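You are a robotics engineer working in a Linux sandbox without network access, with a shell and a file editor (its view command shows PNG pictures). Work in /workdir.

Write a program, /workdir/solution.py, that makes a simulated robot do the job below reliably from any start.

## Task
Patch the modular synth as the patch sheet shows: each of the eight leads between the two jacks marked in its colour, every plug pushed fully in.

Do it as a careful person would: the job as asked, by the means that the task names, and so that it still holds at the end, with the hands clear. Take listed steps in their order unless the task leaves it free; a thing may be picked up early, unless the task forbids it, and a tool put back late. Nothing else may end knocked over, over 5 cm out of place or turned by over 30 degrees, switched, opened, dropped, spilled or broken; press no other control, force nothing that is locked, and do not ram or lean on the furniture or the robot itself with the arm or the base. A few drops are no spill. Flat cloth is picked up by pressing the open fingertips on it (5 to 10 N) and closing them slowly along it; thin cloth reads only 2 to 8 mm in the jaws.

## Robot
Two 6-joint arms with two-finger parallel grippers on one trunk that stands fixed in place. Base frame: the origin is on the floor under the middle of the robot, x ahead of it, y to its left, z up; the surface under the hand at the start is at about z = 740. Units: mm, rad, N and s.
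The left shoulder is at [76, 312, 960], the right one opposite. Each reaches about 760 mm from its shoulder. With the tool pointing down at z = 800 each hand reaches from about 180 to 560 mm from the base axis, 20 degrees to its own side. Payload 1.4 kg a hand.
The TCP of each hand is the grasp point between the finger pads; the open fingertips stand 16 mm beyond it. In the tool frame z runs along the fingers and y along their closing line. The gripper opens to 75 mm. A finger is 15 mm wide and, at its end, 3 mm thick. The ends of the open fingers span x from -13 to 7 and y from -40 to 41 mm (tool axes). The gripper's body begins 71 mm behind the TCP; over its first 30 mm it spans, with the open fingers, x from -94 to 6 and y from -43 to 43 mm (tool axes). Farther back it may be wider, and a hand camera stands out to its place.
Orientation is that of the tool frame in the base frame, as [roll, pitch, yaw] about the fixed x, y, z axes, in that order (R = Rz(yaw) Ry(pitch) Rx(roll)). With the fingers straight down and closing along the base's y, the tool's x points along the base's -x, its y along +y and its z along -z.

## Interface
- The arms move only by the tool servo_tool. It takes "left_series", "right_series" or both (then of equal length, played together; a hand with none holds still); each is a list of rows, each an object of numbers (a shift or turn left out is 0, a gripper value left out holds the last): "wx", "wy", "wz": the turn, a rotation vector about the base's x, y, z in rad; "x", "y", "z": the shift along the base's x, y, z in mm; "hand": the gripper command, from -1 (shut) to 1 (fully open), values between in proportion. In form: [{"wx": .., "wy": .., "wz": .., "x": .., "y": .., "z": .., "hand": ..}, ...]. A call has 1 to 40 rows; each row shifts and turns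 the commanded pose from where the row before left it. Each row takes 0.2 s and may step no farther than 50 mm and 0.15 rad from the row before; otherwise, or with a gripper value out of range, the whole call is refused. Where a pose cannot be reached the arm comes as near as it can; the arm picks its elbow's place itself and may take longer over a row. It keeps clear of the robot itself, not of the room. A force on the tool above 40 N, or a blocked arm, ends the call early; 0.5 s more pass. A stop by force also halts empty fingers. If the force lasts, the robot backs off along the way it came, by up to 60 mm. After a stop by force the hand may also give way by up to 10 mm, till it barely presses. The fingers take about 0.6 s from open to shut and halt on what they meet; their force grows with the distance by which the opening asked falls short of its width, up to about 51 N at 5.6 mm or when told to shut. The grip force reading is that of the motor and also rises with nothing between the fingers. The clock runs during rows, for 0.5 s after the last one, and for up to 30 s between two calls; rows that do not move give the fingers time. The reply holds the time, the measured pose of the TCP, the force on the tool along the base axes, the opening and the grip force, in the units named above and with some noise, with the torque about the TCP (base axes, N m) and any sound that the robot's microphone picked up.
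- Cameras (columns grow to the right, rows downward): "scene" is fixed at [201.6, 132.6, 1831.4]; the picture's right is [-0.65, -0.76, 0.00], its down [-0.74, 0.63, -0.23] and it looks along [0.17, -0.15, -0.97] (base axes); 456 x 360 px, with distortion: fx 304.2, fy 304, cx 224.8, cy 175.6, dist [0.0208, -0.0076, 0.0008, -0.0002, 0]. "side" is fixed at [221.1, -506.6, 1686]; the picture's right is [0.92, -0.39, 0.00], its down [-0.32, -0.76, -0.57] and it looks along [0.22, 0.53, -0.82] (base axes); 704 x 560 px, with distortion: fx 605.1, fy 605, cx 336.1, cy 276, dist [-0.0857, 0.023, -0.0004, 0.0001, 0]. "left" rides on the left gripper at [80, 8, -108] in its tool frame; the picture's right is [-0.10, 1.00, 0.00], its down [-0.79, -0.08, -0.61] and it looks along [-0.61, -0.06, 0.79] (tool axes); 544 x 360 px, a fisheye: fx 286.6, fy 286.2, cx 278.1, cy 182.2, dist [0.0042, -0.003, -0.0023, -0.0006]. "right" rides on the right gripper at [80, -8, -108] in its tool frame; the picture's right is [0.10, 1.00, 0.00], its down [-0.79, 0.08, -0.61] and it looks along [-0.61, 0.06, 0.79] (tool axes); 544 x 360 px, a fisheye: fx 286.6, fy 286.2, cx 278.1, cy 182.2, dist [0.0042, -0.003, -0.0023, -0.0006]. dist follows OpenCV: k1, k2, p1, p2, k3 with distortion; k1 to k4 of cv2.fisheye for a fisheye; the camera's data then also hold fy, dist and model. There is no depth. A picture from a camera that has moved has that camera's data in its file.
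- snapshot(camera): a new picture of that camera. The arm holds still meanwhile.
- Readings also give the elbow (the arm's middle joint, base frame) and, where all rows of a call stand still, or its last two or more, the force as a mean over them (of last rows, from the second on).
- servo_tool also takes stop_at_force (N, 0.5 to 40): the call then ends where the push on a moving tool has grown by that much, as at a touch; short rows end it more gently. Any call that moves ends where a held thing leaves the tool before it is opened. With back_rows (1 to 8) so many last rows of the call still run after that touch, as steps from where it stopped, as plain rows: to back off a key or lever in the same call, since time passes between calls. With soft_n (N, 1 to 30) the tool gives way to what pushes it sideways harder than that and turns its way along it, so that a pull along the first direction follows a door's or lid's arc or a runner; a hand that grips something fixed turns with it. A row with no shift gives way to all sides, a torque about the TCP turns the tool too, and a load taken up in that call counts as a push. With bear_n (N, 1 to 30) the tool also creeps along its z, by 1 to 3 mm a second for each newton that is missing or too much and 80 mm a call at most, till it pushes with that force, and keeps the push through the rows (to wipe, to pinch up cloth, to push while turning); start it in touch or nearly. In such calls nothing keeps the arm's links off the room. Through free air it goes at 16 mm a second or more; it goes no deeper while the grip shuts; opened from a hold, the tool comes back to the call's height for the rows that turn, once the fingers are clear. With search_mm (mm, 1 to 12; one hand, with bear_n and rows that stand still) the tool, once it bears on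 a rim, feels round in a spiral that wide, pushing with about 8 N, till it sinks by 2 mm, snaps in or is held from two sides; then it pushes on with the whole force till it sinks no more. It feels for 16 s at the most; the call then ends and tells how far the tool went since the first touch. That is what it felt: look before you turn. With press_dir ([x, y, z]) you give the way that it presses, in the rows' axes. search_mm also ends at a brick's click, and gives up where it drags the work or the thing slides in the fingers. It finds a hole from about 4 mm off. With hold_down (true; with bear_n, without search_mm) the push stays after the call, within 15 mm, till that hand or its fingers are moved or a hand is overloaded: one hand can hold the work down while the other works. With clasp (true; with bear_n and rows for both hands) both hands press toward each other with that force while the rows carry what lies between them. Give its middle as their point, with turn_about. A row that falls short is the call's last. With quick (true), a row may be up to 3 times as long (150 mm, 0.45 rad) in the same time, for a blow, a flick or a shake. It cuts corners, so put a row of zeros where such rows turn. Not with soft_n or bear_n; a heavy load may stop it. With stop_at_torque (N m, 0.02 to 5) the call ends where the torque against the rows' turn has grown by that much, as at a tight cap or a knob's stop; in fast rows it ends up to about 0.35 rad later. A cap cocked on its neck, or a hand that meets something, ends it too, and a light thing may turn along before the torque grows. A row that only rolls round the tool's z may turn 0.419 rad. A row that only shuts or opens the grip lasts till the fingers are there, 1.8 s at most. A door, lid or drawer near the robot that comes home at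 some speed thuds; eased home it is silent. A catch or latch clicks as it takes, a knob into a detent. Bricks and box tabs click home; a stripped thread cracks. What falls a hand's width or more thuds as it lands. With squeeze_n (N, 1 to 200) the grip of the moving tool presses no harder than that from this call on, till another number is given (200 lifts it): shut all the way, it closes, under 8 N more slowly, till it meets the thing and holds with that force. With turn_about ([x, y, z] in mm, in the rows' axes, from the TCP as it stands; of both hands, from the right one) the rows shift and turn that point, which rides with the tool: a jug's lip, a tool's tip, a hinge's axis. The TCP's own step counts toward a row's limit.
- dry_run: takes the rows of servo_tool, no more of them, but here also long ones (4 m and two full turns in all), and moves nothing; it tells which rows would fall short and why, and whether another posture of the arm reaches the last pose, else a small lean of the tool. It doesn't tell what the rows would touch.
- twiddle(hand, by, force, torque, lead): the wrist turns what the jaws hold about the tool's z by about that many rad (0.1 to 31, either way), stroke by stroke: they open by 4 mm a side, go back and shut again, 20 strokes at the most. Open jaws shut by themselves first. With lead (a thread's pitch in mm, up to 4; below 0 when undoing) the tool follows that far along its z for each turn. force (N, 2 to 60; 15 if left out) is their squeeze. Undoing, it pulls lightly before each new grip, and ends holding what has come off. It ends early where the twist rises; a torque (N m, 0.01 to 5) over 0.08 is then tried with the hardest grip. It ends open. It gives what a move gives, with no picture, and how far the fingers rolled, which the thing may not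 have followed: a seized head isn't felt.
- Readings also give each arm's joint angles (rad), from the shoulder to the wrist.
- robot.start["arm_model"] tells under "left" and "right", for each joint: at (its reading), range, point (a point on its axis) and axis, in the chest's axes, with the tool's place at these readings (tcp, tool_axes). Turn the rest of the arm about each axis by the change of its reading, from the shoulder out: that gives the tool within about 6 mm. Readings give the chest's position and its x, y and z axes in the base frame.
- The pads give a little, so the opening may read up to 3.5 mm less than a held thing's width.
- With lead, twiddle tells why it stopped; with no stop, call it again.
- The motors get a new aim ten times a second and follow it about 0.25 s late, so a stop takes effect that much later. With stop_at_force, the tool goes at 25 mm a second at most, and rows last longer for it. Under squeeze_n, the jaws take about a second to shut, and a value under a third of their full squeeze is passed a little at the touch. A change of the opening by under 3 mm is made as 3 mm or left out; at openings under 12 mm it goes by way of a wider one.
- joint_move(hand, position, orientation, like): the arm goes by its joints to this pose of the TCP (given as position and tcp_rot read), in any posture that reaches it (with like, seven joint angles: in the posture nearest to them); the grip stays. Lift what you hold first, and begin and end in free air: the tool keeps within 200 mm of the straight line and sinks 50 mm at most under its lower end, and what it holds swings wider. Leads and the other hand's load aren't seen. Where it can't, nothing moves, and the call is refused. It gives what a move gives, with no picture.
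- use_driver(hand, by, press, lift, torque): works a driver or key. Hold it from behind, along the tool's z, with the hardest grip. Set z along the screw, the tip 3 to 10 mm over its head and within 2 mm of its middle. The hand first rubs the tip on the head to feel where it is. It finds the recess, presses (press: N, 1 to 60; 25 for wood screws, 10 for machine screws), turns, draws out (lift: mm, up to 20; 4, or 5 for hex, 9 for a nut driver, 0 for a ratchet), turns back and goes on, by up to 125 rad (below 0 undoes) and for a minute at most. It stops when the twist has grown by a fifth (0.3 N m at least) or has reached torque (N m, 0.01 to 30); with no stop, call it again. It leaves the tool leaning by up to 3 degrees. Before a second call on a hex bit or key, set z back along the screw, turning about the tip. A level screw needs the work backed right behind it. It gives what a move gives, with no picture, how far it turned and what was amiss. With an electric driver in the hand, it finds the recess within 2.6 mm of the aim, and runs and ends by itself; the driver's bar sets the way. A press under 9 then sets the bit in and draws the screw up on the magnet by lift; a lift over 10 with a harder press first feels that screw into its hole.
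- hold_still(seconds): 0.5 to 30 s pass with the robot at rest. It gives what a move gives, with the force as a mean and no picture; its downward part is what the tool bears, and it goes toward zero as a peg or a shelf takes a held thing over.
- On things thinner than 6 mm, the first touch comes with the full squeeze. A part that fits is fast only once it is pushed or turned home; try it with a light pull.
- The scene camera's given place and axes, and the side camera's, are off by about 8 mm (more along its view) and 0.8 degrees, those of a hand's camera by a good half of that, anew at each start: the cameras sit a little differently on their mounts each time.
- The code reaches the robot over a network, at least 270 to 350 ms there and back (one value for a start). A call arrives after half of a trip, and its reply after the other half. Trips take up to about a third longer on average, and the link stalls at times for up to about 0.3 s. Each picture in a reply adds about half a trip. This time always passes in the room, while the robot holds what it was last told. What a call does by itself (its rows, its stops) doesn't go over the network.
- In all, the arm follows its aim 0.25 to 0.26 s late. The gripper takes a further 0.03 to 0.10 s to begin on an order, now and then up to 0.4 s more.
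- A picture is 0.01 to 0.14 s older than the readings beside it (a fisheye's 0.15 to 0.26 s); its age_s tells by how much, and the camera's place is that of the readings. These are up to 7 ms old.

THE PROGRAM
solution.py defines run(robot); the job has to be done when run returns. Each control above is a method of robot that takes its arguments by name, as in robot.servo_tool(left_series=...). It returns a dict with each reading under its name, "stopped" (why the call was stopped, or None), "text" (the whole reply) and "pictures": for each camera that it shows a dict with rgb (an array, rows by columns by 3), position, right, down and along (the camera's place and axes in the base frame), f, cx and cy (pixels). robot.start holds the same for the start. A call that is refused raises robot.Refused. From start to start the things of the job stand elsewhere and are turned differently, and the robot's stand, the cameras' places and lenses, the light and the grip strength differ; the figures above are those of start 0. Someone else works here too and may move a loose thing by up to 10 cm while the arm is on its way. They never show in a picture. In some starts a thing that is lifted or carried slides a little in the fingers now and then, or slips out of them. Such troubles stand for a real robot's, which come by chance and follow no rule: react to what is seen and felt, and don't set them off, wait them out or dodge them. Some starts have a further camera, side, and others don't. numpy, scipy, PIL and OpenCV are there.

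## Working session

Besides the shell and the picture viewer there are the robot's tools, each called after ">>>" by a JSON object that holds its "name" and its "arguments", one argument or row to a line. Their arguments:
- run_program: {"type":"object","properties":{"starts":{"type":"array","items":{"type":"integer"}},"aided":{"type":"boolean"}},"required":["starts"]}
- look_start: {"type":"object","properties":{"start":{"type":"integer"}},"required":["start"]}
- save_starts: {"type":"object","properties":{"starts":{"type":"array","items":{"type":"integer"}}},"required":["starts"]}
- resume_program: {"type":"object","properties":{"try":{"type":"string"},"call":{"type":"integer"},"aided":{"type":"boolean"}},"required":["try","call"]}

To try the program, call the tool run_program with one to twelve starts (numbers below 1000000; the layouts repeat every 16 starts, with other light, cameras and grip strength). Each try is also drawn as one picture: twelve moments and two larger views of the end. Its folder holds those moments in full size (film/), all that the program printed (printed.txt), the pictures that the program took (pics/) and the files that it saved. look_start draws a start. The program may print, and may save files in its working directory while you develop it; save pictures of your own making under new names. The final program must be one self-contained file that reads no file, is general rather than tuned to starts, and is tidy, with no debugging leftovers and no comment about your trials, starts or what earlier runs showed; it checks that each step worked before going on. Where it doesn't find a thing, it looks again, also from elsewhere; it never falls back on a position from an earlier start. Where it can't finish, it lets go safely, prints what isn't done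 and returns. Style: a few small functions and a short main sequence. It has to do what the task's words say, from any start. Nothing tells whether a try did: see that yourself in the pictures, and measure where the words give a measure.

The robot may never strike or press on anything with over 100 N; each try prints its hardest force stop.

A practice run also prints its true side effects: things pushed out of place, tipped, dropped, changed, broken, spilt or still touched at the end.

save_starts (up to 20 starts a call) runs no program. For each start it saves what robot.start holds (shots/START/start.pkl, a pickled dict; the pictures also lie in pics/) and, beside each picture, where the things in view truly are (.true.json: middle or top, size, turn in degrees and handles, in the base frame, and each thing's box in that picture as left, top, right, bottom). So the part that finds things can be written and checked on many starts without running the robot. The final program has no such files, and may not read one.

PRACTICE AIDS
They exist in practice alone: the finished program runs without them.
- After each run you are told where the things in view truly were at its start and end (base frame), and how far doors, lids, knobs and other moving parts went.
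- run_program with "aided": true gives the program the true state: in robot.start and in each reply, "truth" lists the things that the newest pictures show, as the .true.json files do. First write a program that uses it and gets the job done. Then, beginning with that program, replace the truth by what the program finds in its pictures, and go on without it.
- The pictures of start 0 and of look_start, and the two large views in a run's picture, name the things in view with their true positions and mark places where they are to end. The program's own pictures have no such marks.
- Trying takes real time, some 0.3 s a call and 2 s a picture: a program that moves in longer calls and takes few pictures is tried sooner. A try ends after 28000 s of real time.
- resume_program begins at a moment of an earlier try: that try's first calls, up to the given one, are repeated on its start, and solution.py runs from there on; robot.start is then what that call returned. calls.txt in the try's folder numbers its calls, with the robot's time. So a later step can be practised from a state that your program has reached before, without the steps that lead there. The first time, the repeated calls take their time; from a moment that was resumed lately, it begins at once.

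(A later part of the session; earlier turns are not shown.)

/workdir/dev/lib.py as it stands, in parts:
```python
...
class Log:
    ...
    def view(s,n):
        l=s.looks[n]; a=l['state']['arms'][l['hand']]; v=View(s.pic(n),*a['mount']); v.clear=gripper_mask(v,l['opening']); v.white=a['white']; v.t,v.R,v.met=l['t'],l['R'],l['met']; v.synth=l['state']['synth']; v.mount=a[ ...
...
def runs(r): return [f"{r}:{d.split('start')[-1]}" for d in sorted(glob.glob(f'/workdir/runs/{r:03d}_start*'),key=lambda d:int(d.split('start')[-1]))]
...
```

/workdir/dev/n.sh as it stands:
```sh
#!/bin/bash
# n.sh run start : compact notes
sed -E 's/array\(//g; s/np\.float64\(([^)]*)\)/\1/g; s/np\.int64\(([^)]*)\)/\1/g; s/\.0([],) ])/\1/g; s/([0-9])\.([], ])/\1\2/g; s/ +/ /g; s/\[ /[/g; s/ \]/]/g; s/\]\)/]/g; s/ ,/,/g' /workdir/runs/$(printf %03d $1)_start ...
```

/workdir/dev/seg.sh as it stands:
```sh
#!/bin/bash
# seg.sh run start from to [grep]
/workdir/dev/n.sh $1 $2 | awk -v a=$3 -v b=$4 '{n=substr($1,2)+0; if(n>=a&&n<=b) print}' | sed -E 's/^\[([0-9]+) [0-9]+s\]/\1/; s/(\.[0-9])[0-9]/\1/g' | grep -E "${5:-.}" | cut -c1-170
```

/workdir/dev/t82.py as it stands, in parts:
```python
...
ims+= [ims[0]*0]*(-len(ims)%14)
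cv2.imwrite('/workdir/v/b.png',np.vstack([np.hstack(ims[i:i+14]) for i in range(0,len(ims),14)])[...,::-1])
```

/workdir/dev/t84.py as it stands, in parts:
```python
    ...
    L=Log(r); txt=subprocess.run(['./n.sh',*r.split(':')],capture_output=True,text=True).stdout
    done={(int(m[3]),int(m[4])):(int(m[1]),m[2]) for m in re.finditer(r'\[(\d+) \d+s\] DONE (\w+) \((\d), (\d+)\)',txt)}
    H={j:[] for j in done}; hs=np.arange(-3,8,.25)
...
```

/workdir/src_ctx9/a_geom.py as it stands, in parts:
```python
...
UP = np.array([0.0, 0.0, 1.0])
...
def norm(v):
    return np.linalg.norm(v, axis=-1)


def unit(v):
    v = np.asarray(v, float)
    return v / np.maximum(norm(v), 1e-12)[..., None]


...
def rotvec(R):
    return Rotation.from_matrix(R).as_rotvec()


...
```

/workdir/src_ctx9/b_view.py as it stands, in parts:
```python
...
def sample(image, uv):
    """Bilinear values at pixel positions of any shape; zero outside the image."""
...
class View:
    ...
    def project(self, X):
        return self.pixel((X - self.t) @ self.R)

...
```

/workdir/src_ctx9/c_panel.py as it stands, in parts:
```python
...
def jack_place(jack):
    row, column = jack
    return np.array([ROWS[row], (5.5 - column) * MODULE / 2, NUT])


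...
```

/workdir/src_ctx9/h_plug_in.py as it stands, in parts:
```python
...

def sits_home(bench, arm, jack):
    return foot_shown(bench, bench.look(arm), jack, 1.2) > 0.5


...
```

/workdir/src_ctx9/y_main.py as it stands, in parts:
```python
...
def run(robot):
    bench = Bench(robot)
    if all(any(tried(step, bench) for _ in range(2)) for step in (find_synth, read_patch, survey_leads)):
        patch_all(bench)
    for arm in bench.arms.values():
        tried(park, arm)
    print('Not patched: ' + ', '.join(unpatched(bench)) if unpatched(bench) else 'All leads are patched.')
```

>>> {"name": "run_program", "arguments": {
  "starts": [28,30,31,35,34,37,39,42],
  "aided": false
}}

```text
start 28: the program ran to its end; ended at 2203 s after 1484 calls; force stops 0; side effects: none; picture: runs/029_start28/film.png
truly, at the start (base frame, mm): red synth lead middle [510.0, 140.0, 742.0]; red patch plug middle [510.0, 38.0, 745.0], turned -162.0 degrees; red patch plug middle [549.0, 45.0, 745.0], turned 2.0 degrees; orange synth lead middle [599.0, -542.0, 742.0]; orange patch plug middle [596.0, -440.0, 745.0], turned 179.0 degrees; orange patch plug middle [636.0, -447.0, 745.0], turned -145.0 degrees; yellow synth lead middle [346.0, -553.0, 742.0]; yellow patch plug middle [351.0, -451.0, 745.0], turned 150.0 degrees; yellow patch plug middle [389.0, -461.0, 745.0], turned -164.0 degrees; green synth lead middle [390.0, 120.0, 743.0]; green patch plug middle [427.0, 23.0, 745.0], turned -149.0 degrees; green patch plug middle [459.0, 48.0, 745.0], turned -150.0 degrees; blue synth lead middle [633.0, 128.0, 742.0]; blue patch plug middle [659.0, 29.0, 745.0], turned 13.0 degrees; blue patch plug middle [695.0, 46.0, 745.0], turned 6.0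 degrees; purple synth lead middle [335.0, -444.0, 743.0]
truly, at the end (base frame, mm): red synth lead middle [546.0, -104.0, 829.0]; red patch plug middle [477.0, -80.0, 803.0], turned 92.0 degrees; red patch plug middle [509.0, -109.0, 803.0], turned 129.0 degrees; orange synth lead middle [545.0, -124.0, 842.0]; orange patch plug middle [504.0, -192.0, 803.0], turned 13.0 degrees; orange patch plug middle [478.0, -53.0, 803.0], turned -34.0 degrees; yellow synth lead middle [541.0, -136.0, 831.0]; yellow patch plug middle [506.0, -164.0, 803.0], turned 26.0 degrees; yellow patch plug middle [475.0, -107.0, 803.0], turned -154.0 degrees; green synth lead middle [518.0, -150.0, 858.0]; green patch plug middle [502.0, -219.0, 803.0], turned -180.0 degrees; green patch plug middle [473.0, -135.0, 803.0], turned -3.0 degrees; blue synth lead middle [541.0, -222.0, 841.0]; blue patch plug middle [470.0, -190.0, 803.0], turned 127.0 degrees; blue patch plug middle [499.0, -274.0, 803.0], turned -124.0 degrees; purple synth lead middle [511.0, -277.0, 828.0]
All leads are patched.

start 30: the program ran to its end; ended at 5686 s after 2601 calls; force stops 3, the hardest at 45 N; side effects: patch orange b is still touched; picture: runs/029_start30/film.png
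truly, at the start (base frame, mm): red synth lead middle [556.0, 306.0, 742.0]; red patch plug middle [553.0, 207.0, 745.0], turned -167.0 degrees; red patch plug middle [592.0, 207.0, 745.0], turned 5.0 degrees; orange synth lead middle [701.0, -427.0, 742.0]; orange patch plug middle [662.0, -339.0, 745.0], turned -168.0 degrees; orange patch plug middle [685.0, -323.0, 745.0], turned -163.0 degrees; yellow synth lead middle [370.0, -312.0, 742.0]; yellow patch plug middle [368.0, -210.0, 745.0], turned 179.0 degrees; yellow patch plug middle [408.0, -217.0, 745.0], turned -145.0 degrees; green synth lead middle [484.0, 309.0, 742.0]; green patch plug middle [482.0, 204.0, 745.0], turned -174.0 degrees; green patch plug middle [516.0, 217.0, 745.0], turned -174.0 degrees; blue synth lead middle [646.0, 310.0, 742.0]; blue patch plug middle [649.0, 207.0, 745.0], turned 0.0 degrees; blue patch plug middle [688.0, 216.0, 745.0], turned -6.0 degrees; purple synth lead middle [510.0, -418.0, 742.0]
truly, at the end (base frame, mm): red synth lead middle [499.0, 67.0, 820.0]; red patch plug middle [497.0, 37.0, 803.0], turned 124.0 degrees; red patch plug middle [458.0, 59.0, 803.0], turned 7.0 degrees; orange synth lead middle [473.0, 30.0, 845.0]; orange patch plug middle [511.0, -44.0, 803.0], turned 25.0 degrees; orange patch plug middle [408.0, 103.0, 866.0], turned 168.0 degrees; yellow synth lead middle [479.0, -20.0, 817.0]; yellow patch plug middle [506.0, -17.0, 803.0], turned 27.0 degrees; yellow patch plug middle [463.0, 31.0, 803.0], turned 131.0 degrees; green synth lead middle [478.0, -78.0, 811.0]; green patch plug middle [468.0, 5.0, 803.0], turned -17.0 degrees; green patch plug middle [459.0, -128.0, 759.0], turned -172.0 degrees; blue synth lead middle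 [491.0, -63.0, 818.0]; blue patch plug middle [524.0, -125.0, 803.0], turned 170.0 degrees; blue patch plug middle [477.0, -50.0, 803.0], turned 10.0 degrees; purple synth lead middle [558.0, -110.0, 819.0]
EXC

start 31: the program ran to its end; ended at 2202 s after 1490 calls; force stops 0; side effects: none; picture: runs/029_start31/film.png
truly, at the start (base frame, mm): red synth lead middle [513.0, 413.0, 742.0]; red patch plug middle [506.0, 311.0, 745.0], turned -166.0 degrees; red patch plug middle [545.0, 316.0, 745.0], turned -2.0 degrees; orange synth lead middle [617.0, -294.0, 742.0]; orange patch plug middle [597.0, -193.0, 745.0], turned -171.0 degrees; orange patch plug middle [637.0, -194.0, 745.0], turned -135.0 degrees; yellow synth lead middle [476.0, -362.0, 744.0]; yellow patch plug middle [449.0, -263.0, 745.0], turned -101.0 degrees; yellow patch plug middle [489.0, -261.0, 745.0], turned -104.0 degrees; green synth lead middle [418.0, 393.0, 742.0]; green patch plug middle [432.0, 292.0, 745.0], turned -4.0 degrees; green patch plug middle [469.0, 305.0, 745.0], turned -148.0 degrees; blue synth lead middle [667.0, 393.0, 742.0]; blue patch plug middle [613.0, 307.0, 745.0], turned -33.0 degrees; blue patch plug middle [650.0, 292.0, 745.0], turned -40.0 degrees; purple synth lead middle [396.0, -285.0, 742.0]
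truly, at the end (base frame, mm): red synth lead middle [548.0, 180.0, 817.0]; red patch plug middle [478.0, 169.0, 803.0], turned -170.0 degrees; red patch plug middle [514.0, 145.0, 803.0], turned 150.0 degrees; orange synth lead middle [514.0, 111.0, 830.0]; orange patch plug middle [523.0, 63.0, 803.0], turned 33.0 degrees; orange patch plug middle [475.0, 196.0, 803.0], turned -163.0 degrees; yellow synth lead middle [535.0, 125.0, 833.0]; yellow patch plug middle [520.0, 90.0, 803.0], turned 29.0 degrees; yellow patch plug middle [480.0, 142.0, 803.0], turned -60.0 degrees; green synth lead middle [523.0, 81.0, 827.0]; green patch plug middle [526.0, 36.0, 803.0], turned 137.0 degrees; green patch plug middle [483.0, 114.0, 803.0], turned -12.0 degrees; blue synth lead middle [519.0, -9.0, 820.0]; blue patch plug middle [531.0, -19.0, 803.0], turned 159.0 degrees; blue patch plug middle [489.0, 60.0, 803.0], turned -94.0 degrees; purple synth lead middle [544.0, -50.0, 822.0]
All leads are patched.

start 35: the program ran to its end; ended at 2607 s after 1565 calls; force stops 2, the hardest at 40 N; side effects: none; picture: runs/029_start35/film.png
truly, at the start (base frame, mm): red synth lead middle [546.0, 420.0, 743.0]; red patch plug middle [514.0, 321.0, 745.0], turned 173.0 degrees; red patch plug middle [555.0, 320.0, 745.0], turned -49.0 degrees; orange synth lead middle [602.0, -328.0, 742.0]; orange patch plug middle [587.0, -227.0, 745.0], turned 177.0 degrees; orange patch plug middle [627.0, -228.0, 745.0], turned 177.0 degrees; yellow synth lead middle [391.0, -196.0, 742.0]; yellow patch plug middle [388.0, -93.0, 745.0], turned 179.0 degrees; yellow patch plug middle [427.0, -100.0, 745.0], turned -145.0 degrees; green synth lead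 middle [371.0, 277.0, 742.0]; green patch plug middle [333.0, 182.0, 745.0], turned -21.0 degrees; green patch plug middle [373.0, 175.0, 745.0], turned 178.0 degrees; blue synth lead middle [595.0, 389.0, 744.0]; blue patch plug middle [585.0, 288.0, 745.0], turned -175.0 degrees; blue patch plug middle [625.0, 289.0, 745.0], turned -174.0 degrees; purple synth lead middle [324.0, -172.0, 742.0]
truly, at the end (base frame, mm): red synth lead middle [546.0, 167.0, 825.0]; red patch plug middle [533.0, 136.0, 803.0], turned 135.0 degrees; red patch plug middle [500.0, 165.0, 803.0], turned 10.0 degrees; orange synth lead middle [505.0, 135.0, 821.0]; orange patch plug middle [529.0, 54.0, 803.0], turned 35.0 degrees; orange patch plug middle [502.0, 193.0, 803.0], turned -15.0 degrees; yellow synth lead middle [540.0, 95.0, 827.0]; yellow patch plug middle [530.0, 82.0, 803.0], turned 43.0 degrees; yellow patch plug middle [499.0, 138.0, 803.0], turned 154.0 degrees; green synth lead middle [526.0, 36.0, 825.0]; green patch plug middle [528.0, 27.0, 803.0], turned 149.0 degrees; green patch plug middle [498.0, 111.0, 803.0], turned -66.0 degrees; blue synth lead middle [554.0, -4.0, 838.0]; blue patch plug middle [525.0, -28.0, 803.0], turned 160.0 degrees; blue patch plug middle [495.0, 56.0, 803.0], turned 133.0 degrees; purple synth lead middle [556.0, -35.0, 834.0]
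All leads are patched.

start 34: the program ran to its end; ended at 2015 s after 1285 calls; force stops 0; side effects: none; picture: runs/029_start34/film.png
truly, at the start (base frame, mm): red synth lead middle [486.0, 377.0, 742.0]; red patch plug middle [500.0, 276.0, 745.0], turned -154.0 degrees; red patch plug middle [538.0, 289.0, 745.0], turned 10.0 degrees; orange synth lead middle [588.0, -378.0, 743.0]; orange patch plug middle [585.0, -277.0, 745.0], turned 174.0 degrees; orange patch plug middle [623.0, -281.0, 745.0], turned 172.0 degrees; yellow synth lead middle [346.0, -294.0, 742.0]; yellow patch plug middle [339.0, -192.0, 745.0], turned -179.0 degrees; yellow patch plug middle [379.0, -197.0, 745.0], turned -143.0 degrees; green synth lead middle [335.0, 237.0, 742.0]; green patch plug middle [332.0, 135.0, 745.0], turned -13.0 degrees; green patch plug middle [371.0, 142.0, 745.0], turned -158.0 degrees; blue synth lead middle [662.0, 370.0, 742.0]; blue patch plug middle [604.0, 286.0, 745.0], turned -36.0 degrees; blue patch plug middle [641.0, 270.0, 745.0], turned -43.0 degrees; purple synth lead middle [408.0, -317.0, 742.0]
truly, at the end (base frame, mm): red synth lead middle [578.0, 128.0, 821.0]; red patch plug middle [509.0, 127.0, 803.0], turned -177.0 degrees; red patch plug middle [541.0, 98.0, 803.0], turned 148.0 degrees; orange synth lead middle [515.0, 61.0, 819.0]; orange patch plug middle [536.0, 15.0, 803.0], turned 10.0 degrees; orange patch plug middle [511.0, 155.0, 803.0], turned 123.0 degrees; yellow synth lead middle [572.0, 67.0, 832.0]; yellow patch plug middle [538.0, 43.0, 803.0], turned 26.0 degrees; yellow patch plug middle [507.0, 100.0, 803.0], turned -167.0 degrees; green synth lead middle [577.0,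 37.0, 834.0]; green patch plug middle [506.0, 73.0, 803.0], turned 146.0 degrees; green patch plug middle [534.0, -12.0, 803.0], turned 150.0 degrees; blue synth lead middle [567.0, -12.0, 843.0]; blue patch plug middle [531.0, -67.0, 803.0], turned 160.0 degrees; blue patch plug middle [502.0, 18.0, 803.0], turned -138.0 degrees; purple synth lead middle [574.0, -53.0, 836.0]
All leads are patched.

start 37: the program ran to its end; ended at 2055 s after 1408 calls; force stops 0; side effects: none; picture: runs/029_start37/film.png
truly, at the start (base frame, mm): red synth lead middle [441.0, 232.0, 742.0]; red patch plug middle [391.0, 143.0, 745.0], turned 169.0 degrees; red patch plug middle [429.0, 130.0, 745.0], turned -27.0 degrees; orange synth lead middle [688.0, -336.0, 742.0]; orange patch plug middle [686.0, -234.0, 745.0], turned 179.0 degrees; orange patch plug middle [725.0, -241.0, 745.0], turned -145.0 degrees; yellow synth lead middle [410.0, -382.0, 742.0]; yellow patch plug middle [350.0, -299.0, 745.0], turned -66.0 degrees; yellow patch plug middle [387.0, -282.0, 745.0], turned -135.0 degrees; green synth lead middle [518.0, 368.0, 745.0]; green patch plug middle [492.0, 271.0, 745.0], turned -96.0 degrees; green patch plug middle [505.0, 270.0, 745.0], turned -99.0 degrees; blue synth lead middle [540.0, 357.0, 742.0]; blue patch plug middle [589.0, 262.0, 745.0], turned 34.0 degrees; blue patch plug middle [603.0, 285.0, 745.0], turned -152.0 degrees; purple synth lead middle [352.0, -266.0, 742.0]
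truly, at the end (base frame, mm): red synth lead middle [562.0, 108.0, 834.0]; red patch plug middle [527.0, 111.0, 803.0], turned 176.0 degrees; red patch plug middle [492.0, 137.0, 803.0], turned -143.0 degrees; orange synth lead middle [515.0, 72.0, 830.0]; orange patch plug middle [530.0, 29.0, 803.0], turned 0.0 degrees; orange patch plug middle [491.0, 165.0, 803.0], turned 144.0 degrees; yellow synth lead middle [544.0, 79.0, 833.0]; yellow patch plug middle [529.0, 56.0, 803.0], turned 32.0 degrees; yellow patch plug middle [493.0, 110.0, 803.0], turned -172.0 degrees; green synth lead middle [529.0, 20.0, 829.0]; green patch plug middle [531.0, 1.0, 803.0], turned 136.0 degrees; green patch plug middle [494.0, 83.0, 803.0], turned -8.0 degrees; blue synth lead middle [549.0, -24.0, 832.0]; blue patch plug middle [496.0, 28.0, 803.0], turned 18.0 degrees; blue patch plug middle [534.0, -54.0, 803.0], turned 156.0 degrees; purple synth lead middle [547.0, -86.0, 820.0]
All leads are patched.

start 39: the program ran to its end; ended at 3538 s after 2351 calls; force stops 0; side effects: none; picture: runs/029_start39/film.png
truly, at the start (base frame, mm): red synth lead middle [547.0, 304.0, 743.0]; red patch plug middle [513.0, 209.0, 745.0], turned 174.0 degrees; red patch plug middle [552.0, 202.0, 745.0], turned -178.0 degrees; orange synth lead middle [584.0, -372.0, 742.0]; orange patch plug middle [583.0, -269.0, 745.0], turned 172.0 degrees; orange patch plug middle [622.0, -277.0, 745.0], turned -167.0 degrees; yellow synth lead middle [358.0, -386.0, 742.0]; yellow patch plug middle [332.0, -287.0, 745.0], turned -168.0 degrees; yellow patch plug middle [372.0, -285.0, 745.0], turned -132.0 degrees; green synth lead middle [492.0, 374.0,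 742.0]; green patch plug middle [489.0, 271.0, 745.0], turned -9.0 degrees; green patch plug middle [528.0, 278.0, 745.0], turned -176.0 degrees; blue synth lead middle [722.0, 343.0, 742.0]; blue patch plug middle [675.0, 251.0, 745.0], turned -28.0 degrees; blue patch plug middle [714.0, 240.0, 745.0], turned -35.0 degrees; purple synth lead middle [417.0, -381.0, 742.0]
truly, at the end (base frame, mm): red synth lead middle [524.0, 58.0, 826.0]; red patch plug middle [495.0, 75.0, 803.0], turned 149.0 degrees; red patch plug middle [460.0, 101.0, 803.0], turned 149.0 degrees; orange synth lead middle [484.0, 35.0, 824.0]; orange patch plug middle [500.0, -7.0, 803.0], turned 17.0 degrees; orange patch plug middle [458.0, 129.0, 803.0], turned 155.0 degrees; yellow synth lead middle [483.0, 3.0, 810.0]; yellow patch plug middle [461.0, 74.0, 803.0], turned -109.0 degrees; yellow patch plug middle [498.0, 21.0, 803.0], turned -25.0 degrees; green synth lead middle [493.0, -26.0, 829.0]; green patch plug middle [501.0, -34.0, 803.0], turned 135.0 degrees; green patch plug middle [463.0, 46.0, 803.0], turned -83.0 degrees; blue synth lead middle [495.0, -79.0, 822.0]; blue patch plug middle [504.0, -89.0, 803.0], turned 175.0 degrees; blue patch plug middle [466.0, -9.0, 803.0], turned -125.0 degrees; purple synth lead middle [505.0, -103.0, 822.0]
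All leads are patched.

start 42: the program ran to its end; ended at 4804 s after 2246 calls; force stops 1, the hardest at 46 N; side effects: none; picture: runs/029_start42/film.png
truly, at the start (base frame, mm): red synth lead middle [592.0, 318.0, 742.0]; red patch plug middle [561.0, 221.0, 745.0], turned -179.0 degrees; red patch plug middle [601.0, 216.0, 745.0], turned -15.0 degrees; orange synth lead middle [724.0, -224.0, 742.0]; orange patch plug middle [687.0, -128.0, 745.0], turned -161.0 degrees; orange patch plug middle [727.0, -121.0, 745.0], turned -125.0 degrees; yellow synth lead middle [386.0, -216.0, 742.0]; yellow patch plug middle [385.0, -113.0, 745.0], turned 178.0 degrees; yellow patch plug middle [425.0, -121.0, 745.0], turned -146.0 degrees; green synth lead middle [511.0, 377.0, 742.0]; green patch plug middle [476.0, 281.0, 745.0], turned -31.0 degrees; green patch plug middle [516.0, 275.0, 745.0], turned -176.0 degrees; blue synth lead middle [745.0, 285.0, 742.0]; blue patch plug middle [674.0, 212.0, 745.0], turned -46.0 degrees; blue patch plug middle [707.0, 190.0, 745.0], turned -53.0 degrees; purple synth lead middle [486.0, -343.0, 742.0]
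truly, at the end (base frame, mm): red synth lead middle [533.0, 111.0, 826.0]; red patch plug middle [523.0, 83.0, 803.0], turned 152.0 degrees; red patch plug middle [489.0, 110.0, 803.0], turned -15.0 degrees; orange synth lead middle [501.0, 58.0, 868.0]; orange patch plug middle [523.0, 0.0, 803.0], turned -155.0 degrees; orange patch plug middle [489.0, 138.0, 803.0], turned -11.0 degrees; yellow synth lead middle [557.0, 55.0, 825.0]; yellow patch plug middle [523.0, 28.0, 803.0], turned 31.0 degrees; yellow patch plug middle [489.0, 83.0, 803.0], turned -42.0 degrees; green synth lead middle [518.0, -16.0, 826.0]; green patch plug middle [524.0, -27.0, 803.0], turned 140.0 degrees; green patch plug middle [489.0, 56.0, 803.0], turned -90.0 degrees; blue synth lead middle [522.0, -62.0, 823.0]; blue patch plug middle [524.0, -82.0, 803.0], turned 155.0 degrees; blue patch plug middle [489.0, 1.0, 803.0], turned 10.0 degrees; purple synth lead middle [568.0, -81.0, 833.0]
All leads are patched.
```

```bash
cd /workdir; cat > dev/s2.sh <<'E'
#!/bin/bash
# s2.sh run start : only the takes that didn't go smoothly
/workdir/dev/n.sh $1 $2 | grep -E "take |DONE|SETBACK|STOP|relocate|end real|Error|File|heard [^s]|] wall [0-9]" | sed -E 's/^\[([0-9]+) [0-9]+s\]/\1/; s/SETBACK (next_step )?/!! /; s/DONE [a-z]+ \(.*\) /ok /; s/take //; s/\(([01]), ([0-9]+)\)/\1.\2/; s/ True//; s/\[.[a-z]+.\] //; s/ left/ L/; s/ right/ R/; s/stopped in row//; s/the force on the tool passed its limit at//; s/the plug //' | cut -c1-46 | awk '{if($2=="ok" && p!="" && $1-pn<100){p="";next} if(p!="")printf "%s;",p; p=""; if($4~/^[01]\./){p=$0;pn=$1} else printf "%s;",$0}'; echo
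E
chmod +x dev/s2.sh; for s in 28 30 31 35 34 37 39 42; do echo == $s; dev/s2.sh 29 $s; done; grep -h "foot" runs/029*/notes.txt | awk '{printf "%s%s:%.1f ", $4,$5,$7}' | tr -d '(),' | tr ' ' '\n' | awk -F: '$2<0.9{printf "%s ",$0} END{print NR}'
```

```text
== 28
248 yellow R 0.2 [-63 51];378 ok;516 green R 1.6 [-36 239];642 ok False;646 wall 13.94 R 5.03 [0.34 -0.02 -0.94] 5.63 ;732 relocate blue L;1216 pink L 0.6 [-112 274];1375 ok;1380 relocate pink R;1484 end real 5632.29;
== 30
104 red L 0.1 [-32 -87];204 ok;354 relocate orange R;449 relocate orange R;460 !! was missed;472 orange R 0.0 [-22 -59];484 !! was missed;493 wall 11.5 R 5.03 [0.34 0.07 -0.94] 5.63 -4;503 STOP  1 (right hand):  40 N (the readings ;503 !! a move was stopped;510 orange L 0.0 [-13 -48];522 !! was missed;537 wall 12.69 R 5.03 [0.33 0.1 -0.94] 5.63 -3;561 orange L 0.0 [-15 -44];660 !! the panel is not to be seen;678 orange R 0.0 [-76 64];705 !! cannot be brought to the jack as it is ;803 green R 0.3 [-48 35];815 STOP  1 (right hand): the held thing L the;815 !! a move was stopped;827 green R 0.3 [-30 58];839 !! was missed;1372 !! the lead was not found;1406 !! the lead was not found;1442 !! the lead was not found;1476 !! the lead was not found;1512 !! the lead was not found;1546 !! the lead was not found;1582 !! the lead was not found;1616 !! the lead was not found;1652 !! the lead was not found;1672 orange L 0.0 [44 -25];1679 !! is no longer there;1687 orange R 0.0 [49 -31];1691 !! lies otherwise than it seemed;1708 orange R 0.0 [41 -31];1712 !! lies otherwise than it seemed;1727 !! no plug can be reached;1741 !! no plug can be reached;1753 relocate orange R;1759 !! is no longer there;1776 orange R 0.0 [42 -36];1787 !! was missed;1814 relocate orange L;1822 STOP  3 (left hand):  43 N (the readings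 ;1822 !! a move was stopped;1840 orange L 0.0 [43 -43];1845 !! is no longer there;1883 !! the lead was not found;1917 !! the lead was not found;1953 !! the lead was not found;1987 !! the lead was not found;2023 !! the lead was not found;2057 !! the lead was not found;2093 !! the lead was not found;2127 !! the lead was not found;2163 !! the lead was not found;2231 orange L 0.0 [41 -43];2236 !! is no longer there;2262 orange R 0.0 [37 -36];2273 !! was missed;2302 orange R 0.0 [40 -36];2306 !! lies otherwise than it seemed;2377 orange R 0.0 [44 -33];2390 !! the grip is too shallow;2391 heard pop;2452 orange R 0.0 [52 -34];2464 !! was missed;2479 relocate orange R;2487 STOP  1 (right hand):  45 N (the readings;2487 !! a move was stopped;2504 relocate orange R;2532 orange L 0.0 [-85 -13];2562 !! the panel is not to be seen;2584 orange L 0.0 [-52 49]; File "solution.py", line 1439, in watch_lower; File "solution.py", line 677, in follow; File "solution.py", line 655, in send; File "solution.py", line 1759, in f; if Proxy.n > CALLS: raise RuntimeError('call ;RuntimeError: call cap;2601 end real 8680.59;
== 31
374 orange L 0.0 [-77 40];544 ok;613 green L 0.3 [-54 -67];758 ok;1490 end real 6243.36;
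== 35
248 yellow L 0.2 [-56 99];259 !! was missed;412 relocate orange R;440 relocate orange R;467 relocate orange R;493 relocate orange R;736 blue L 1.8 [93 315];886 STOP  3 (left hand):  40 N (the readings a;886 !! nudge [] a move was stopped;889 ok;1364 wall 16.22 R 4.94 [0.34 0.04 -0.94] 5.63 ;1381 wall 17.12 R 4.94 [0.34 0.03 -0.94] 5.63 ;1398 relocate pink L;1411 STOP  1 (left hand):  40 N (the readings ;1411 !! a move was stopped;1419 relocate pink L;1447 pink R 0.6 [-65 90];1564 ok;1565 end real 5978.91;
== 34
382 orange L 0.0 [-50 69];485 ok;1160 pink R 1.11 [-64 13];1284 ok;1285 end real 5203.93;
== 37
513 green L 1.6 [26 273];524 !! was missed;1106 black R 1.10 [-70 -23];1228 ok False;1305 pink R 1.11 [-37 9];1407 ok;1408 end real 5607.8;
== 39
180 yellow R 1.4 [-119 -313];306 !! did not snap in;395 heard pop;396 !! did not snap in;413 !! does not stand in its jack;495 yellow L 0.2 [-8 1];507 !! was missed;668 orange L 0.0 [-79 63];847 !! the hole was not found;863 orange L 0.0 [-72 92];1035 !! the hole was not found;1055 orange L 0.0 [-71 95];1194 !! the panel is not to be seen;1351 green R 0.3 [-55 -23];1502 ok False;1505 relocate blue L;1602 blue R 0.5 [-49 -14];1725 ok False;1861 black R 0.8 [77 -151];1986 ok False;2064 pink L 0.6 [-102 314];2121 !! the hole was not found;2225 pink R 1.11 [-21 -43];2340 ok;2351 end real 9783.74;
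== 42
320 !! the cord was missed;327 relocate orange R;355 orange R 1.5 [-30 -261];457 ok;681 relocate blue L;706 blue L 1.8 [-61 233];717 !! was missed;1017 relocate black R;1185 !! the lead was not found;1253 !! the lead was not found;1323 !! the lead was not found;1391 !! the lead was not found;1461 !! the lead was not found;1529 !! the lead was not found;1599 !! the lead was not found;1602 pink L 0.6 [-48 184];1660 !! the hole was not found;1677 pink L 0.6 [-63 190];1780 ok;1788 relocate pink R;1953 black R 1.10 [-18 57];1958 STOP  4 (right hand):  46 N (the readings;1958 !! a move was stopped;2029 relocate black R;2040 !! was missed;2069 relocate black L;2100 black L 1.10 [-70 128];2155 !! the hole was not found;2246 end real 8482.13;
16:0.4 07:0.7 02:0.8 15:0.7 03:0.7 08:0.0 111:0.0 14:0.8 03:0.0 19:0.6 07:0.8 16:0.0 03:0.8 110:0.0 03:0.4 05:0.0 08:0.0 111:0.0 111:0.4 18:0.0 18:0.1 05:0.0 05:0.0 05:0.0 05:0.8 110:0.0 110:0.1 110:0.6 08:0.0 08:0.3 19:0.0 19:0.0 03:0.6 153
```

```bash
cd /workdir/dev; cat > t87.py <<'E'
# last clear crops of the purple, black and pink plugs of each start (one row per start)
from lib import *
import re,subprocess
rows=[]
for r in [x for a in sys.argv[1].split(',') for x in (runs(int(a)) if ':' not in a else [a])]:
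    L=Log(r); txt=subprocess.run(['./n.sh',*r.split(':')],capture_output=True,text=True).stdout
    done={(int(m[3]),int(m[4])):(int(m[1]),m[2]) for m in re.finditer(r'\[(\d+) \d+s\] DONE (\w+) \((\d), (\d+)\)',txt)}
    ims=[]
    for j,c in (((0,7),'purple'),((1,9),'purple'),((0,8),'black'),((1,10),'black'),((0,6),'pink'),((1,11),'pink')):
        C=[]
        for n,l in L.looks.items():
            if j not in done or l['met']<90 or (n<done[j][0] and not(l['caller']=='sits_home' and n>done[j][0]-4)): continue
            sy=l['state']['synth']; hole=sy[0]+sy[1]@jack_place(j)
            if norm(l['t']-hole)<260: C.append((n,hole,(l['t']-hole)[2]/norm(l['t']-hole)))
        pick=([C[-1],min(C,key=lambda c:c[2])] if C else [])
        for k in range(2):
            im=np.zeros((130,100,3),np.uint8)
            if pick:
                n,hole,_=pick[k]; v=L.view(n); to=unit((v.t-hole)*[1,1,0]); X=hole+4.5*to+np.arange(18,-8,-.2)[:130,None,None]*UP+np.arange(-10,10,.2)[None,:,None]*np.cross(UP,to)
                im=sample(v.rgb,v.project(X)); im=np.clip(im*min(3,230/np.percentile(im,99)),0,255).astype(np.uint8); im[90,:12]=im[90,-12:]=(255,0,0)
                cv2.putText(im,f"{r.split(':')[1]} {'FB'[j[0]]}{j[1]} {n}",(1,10),0,.36,(0,255,255),1)
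            ims.append(im)
    rows.append(np.hstack(ims))
cv2.imwrite('/workdir/v/b.png',np.vstack(rows)[...,::-1])
E
python t87.py 29
```

```text
(no output)
```

View /workdir/v/b.png

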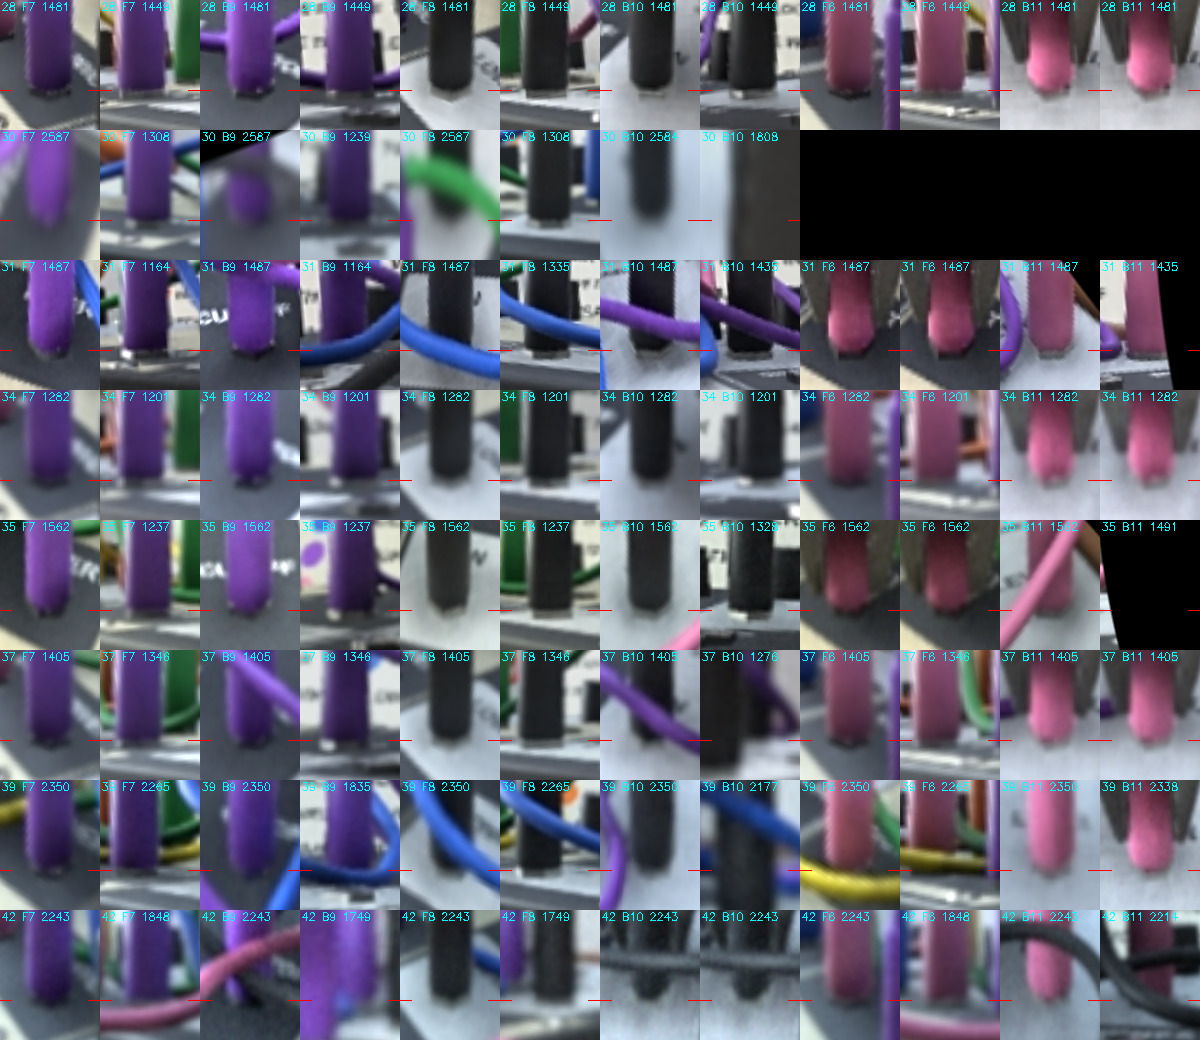

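```bash
cd /workdir/dev; ./seg.sh 29 30 440 850 "found|take|reloc|open|plan|side|held|SETB|STOP|wall|lay|hover|DONE|check" | sed -E 's/ \[\]$//; s/tip \[[^]]*\] //' | cut -c1-135; python - <<'E'
from lib import *
L=Log('29:30'); 
for n in (460,700,850,1372): s=L.looks[max(m for m in L.looks if m<=n)]['state']; print(s['synth'][0],np.degrees(rotvec(s['synth'][1])[2]),s['edge'][1])
E
```

```text
440 DONE orange (1, 5) True
449 found orange [([464, -89, 799], 172, -20, 0.6)]
449 relocate orange right
460 opening 0 slant 112.0 cost 0.8 way [-0.3 0.0 -0.9] short -4.9 22 twist -3.2
460 SETBACK next_step ['orange'] the plug was missed
472 found orange [([469, -115, 773], -133, 28, 0.7)]
472 take orange right (0, 0) [-22 -59]
484 opening 0 slant 54.6 cost 9.3 way [0.4 0.0 -0.8] short 8.6 37 twist -36.0
484 SETBACK next_step ['orange'] the plug was missed
489 check synth 217 [1.4 0.5 2.0]
493 found orange [([480, -115, 763], -123, 51, 0.6)]
493 wall 11.5 right 5.0 [0.3 0.0 -0.9] 5.6 -4.5
495 wall at 29.7 49.6 [0.1 -0.6 0.9]
497 wall at 11.9 21.9 [-4 -2.1 0.1]
499 wall at 9.2 10.6 [-6.5 -1.7 1.5]
503 STOP stopped in row 1 (right hand): the force on the tool passed its limit at 40 N (the readings are from after the stop); the comm
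503 SETBACK next_step ['orange'] a move was stopped
510 found orange [([477, -103, 761], -126, 55, 0.6)]
510 take orange left (0, 0) [-13 -48]
522 opening 0 slant 60.8 cost 6.5 way [0.8 0.2 -0.4] short -4.3 16 twist -3.9
522 SETBACK next_step ['orange'] the plug was missed
528 check synth 216 [17.5 4.5 0.9]
537 found orange [([499, -105, 762], -127, 54, 0.7)]
537 wall 12.6 right 5.0 [0.3 0.1 -0.9] 5.6 -3.3
540 wall at 29.2 52.7 [-0.2 0 1.3]
542 wall at 11.3 20.7 [-4.4 -1.4 0.7]
544 wall at 8.1 11.8 [-4.2 -0.4 2.1]
549 wall opening 0 0.0
561 found orange [([496, -102, 762], -129, 56, 0.7)]
561 take orange left (0, 0) [-15 -44]
571 opening 8.6 slant 60.3 cost 4.3 way [0.8 0.1 -0.4] short 1.5 28 twist -1.2
573 plan (0, 0) left az -23.4 lean 56.3 cost 2.1
586 held [174, 160, 151] [210, 212, 210, 212] 236.5
586 side -1.5 0.4 1 2.9 -3 0.5
586 plan (0, 0) left az -23.4 lean 55.3 cost 1.3
588 hover [0.0 1.9 3.9]
590 hover [-2.2 2.2 4.0]
592 hover [-4.4 3.1 1.1]
594 hover [-0.4 -1.6 2.3]
607 hover [2.0 -1.2 4.1]
609 hover [-2.6 2.0 2.1]
611 hover [-2.8 0.7 5.5]
613 hover [-1.8 0.4 0.4]
624 hover [-2.0 0.1 2]
626 hover [-0.9 -1.1 4.0]
628 hover [-1.0 0.2 2.1]
630 hover [3.0 -0.9 1.7]
642 plan (0, 0) left az -23.4 lean 55.3 cost 1.3
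655 held [167, 164, 153] [221, 224, 220, 219] 241.5
655 side -0.2 0.4 1 -0 3 0.5
655 plan (0, 0) left az -23.4 lean 56.3 cost 2.1
657 hover [-0.9 2.8 4.6]
660 SETBACK next_step ['orange'] the panel is not to be seen
661 lay [388.2 -20.8 744.5] 108.1 25.7 14.7
678 found orange [([407, -17, 751], 146, 18, 0.7)]
678 take orange right (0, 0) [-76 64]
690 opening 8.2 slant 54.3 cost 4.7 way [0 0 -1] short 4.1 34 twist -35.3
692 plan (0, 0) right az 1.4 lean 52.3 cost 2.0
705 held [193, 192, 179] [195, 148, 137, 124] 239.4
705 side 8.0 0.4 1 -4.8 16.5 0.4
705 SETBACK next_step ['orange'] the plug cannot be brought to the jack as it is held
706 lay [454.5 -174.0 744.5] -58.0 -0 8.3
718 check synth 219 [0.2 1.3 2.2]
721 found green [([522, 217, 744], -85, 0, 0.7), ([488, 204, 744], -85, 0, 0.7)]
721 take green left (1, 6) [100 283]
732 opening 8.6 slant 54.1 cost 1.0 way [0 -0 -1] short 1.9 16 twist 1.1
736 plan (1, 6) left az -28.5 lean 54.1 cost 1.0
749 held [133, 143, 149] [164, 169, 168, 167] 237.8
749 side -0.5 0.5 1 -0.2 0 0.7
749 plan (1, 6) left az -28.5 lean 54.1 cost 1.0
751 hover [0.0 -0.1 5.0]
753 hover [0.2 0.7 2.5]
795 DONE green (1, 6) True
803 found green [([450, -64, 756], 170, 37, 0.7)]
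803 take green right (0, 3) [-48 35]
815 STOP stopped in row 1 (right hand): the held thing left the tool; the commanded pose is now the measured one
815 SETBACK next_step ['green'] a move was stopped
827 found green [([461, -37, 757], 142, 43, 0.7)]
827 take green right (0, 3) [-30 58]
839 opening 0 slant 60.5 cost 2.7 way [0.8 0.2 -0.5] short -3.9 28 twist -0.0
839 SETBACK next_step ['green'] the plug was missed
844 check synth 218 [-0.1 0.2 1.5]
850 found green [([485, -34, 765], 103, 38, 0.7)]
850 take green right (0, 3) [-6 53]
[545.87 -53.87 792.5 ] 11.209289806363913 [345. 340. 340. 345.]
[564.4  -51.62 792.5 ] 16.464271960200936 [345. 340. 340. 345.]
[564.92 -52.24 792.5 ] 16.401781612190945 [345. 340. 340. 345.]
[565.65 -53.08 792.5 ] 16.30737718653727 [345. 340. 340. 345.]
```

```bash
cd /workdir; ls; wc -l src/*; ls runs | tail -20
```

```text
dev
pics
runs
shots
solution.py
src
src_ctx4
src_ctx5
src_ctx6
src_ctx7
src_ctx8
src_ctx9
start0
v
  121 src/a_geom.py
  100 src/b_view.py
  174 src/c_panel.py
  165 src/d_plugs.py
  308 src/e_arm.py
  204 src/f_survey.py
  309 src/g_take.py
  243 src/h_plug_in.py
  116 src/y_main.py
 1740 total
025_start10
025_start5
025_start7
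026_start16
026_start18
026_start19
026_start22
027_start24
027_start25
027_start27
027_start29
028_start24
029_start28
029_start30
029_start31
029_start34
029_start35
029_start37
029_start39
029_start42
```

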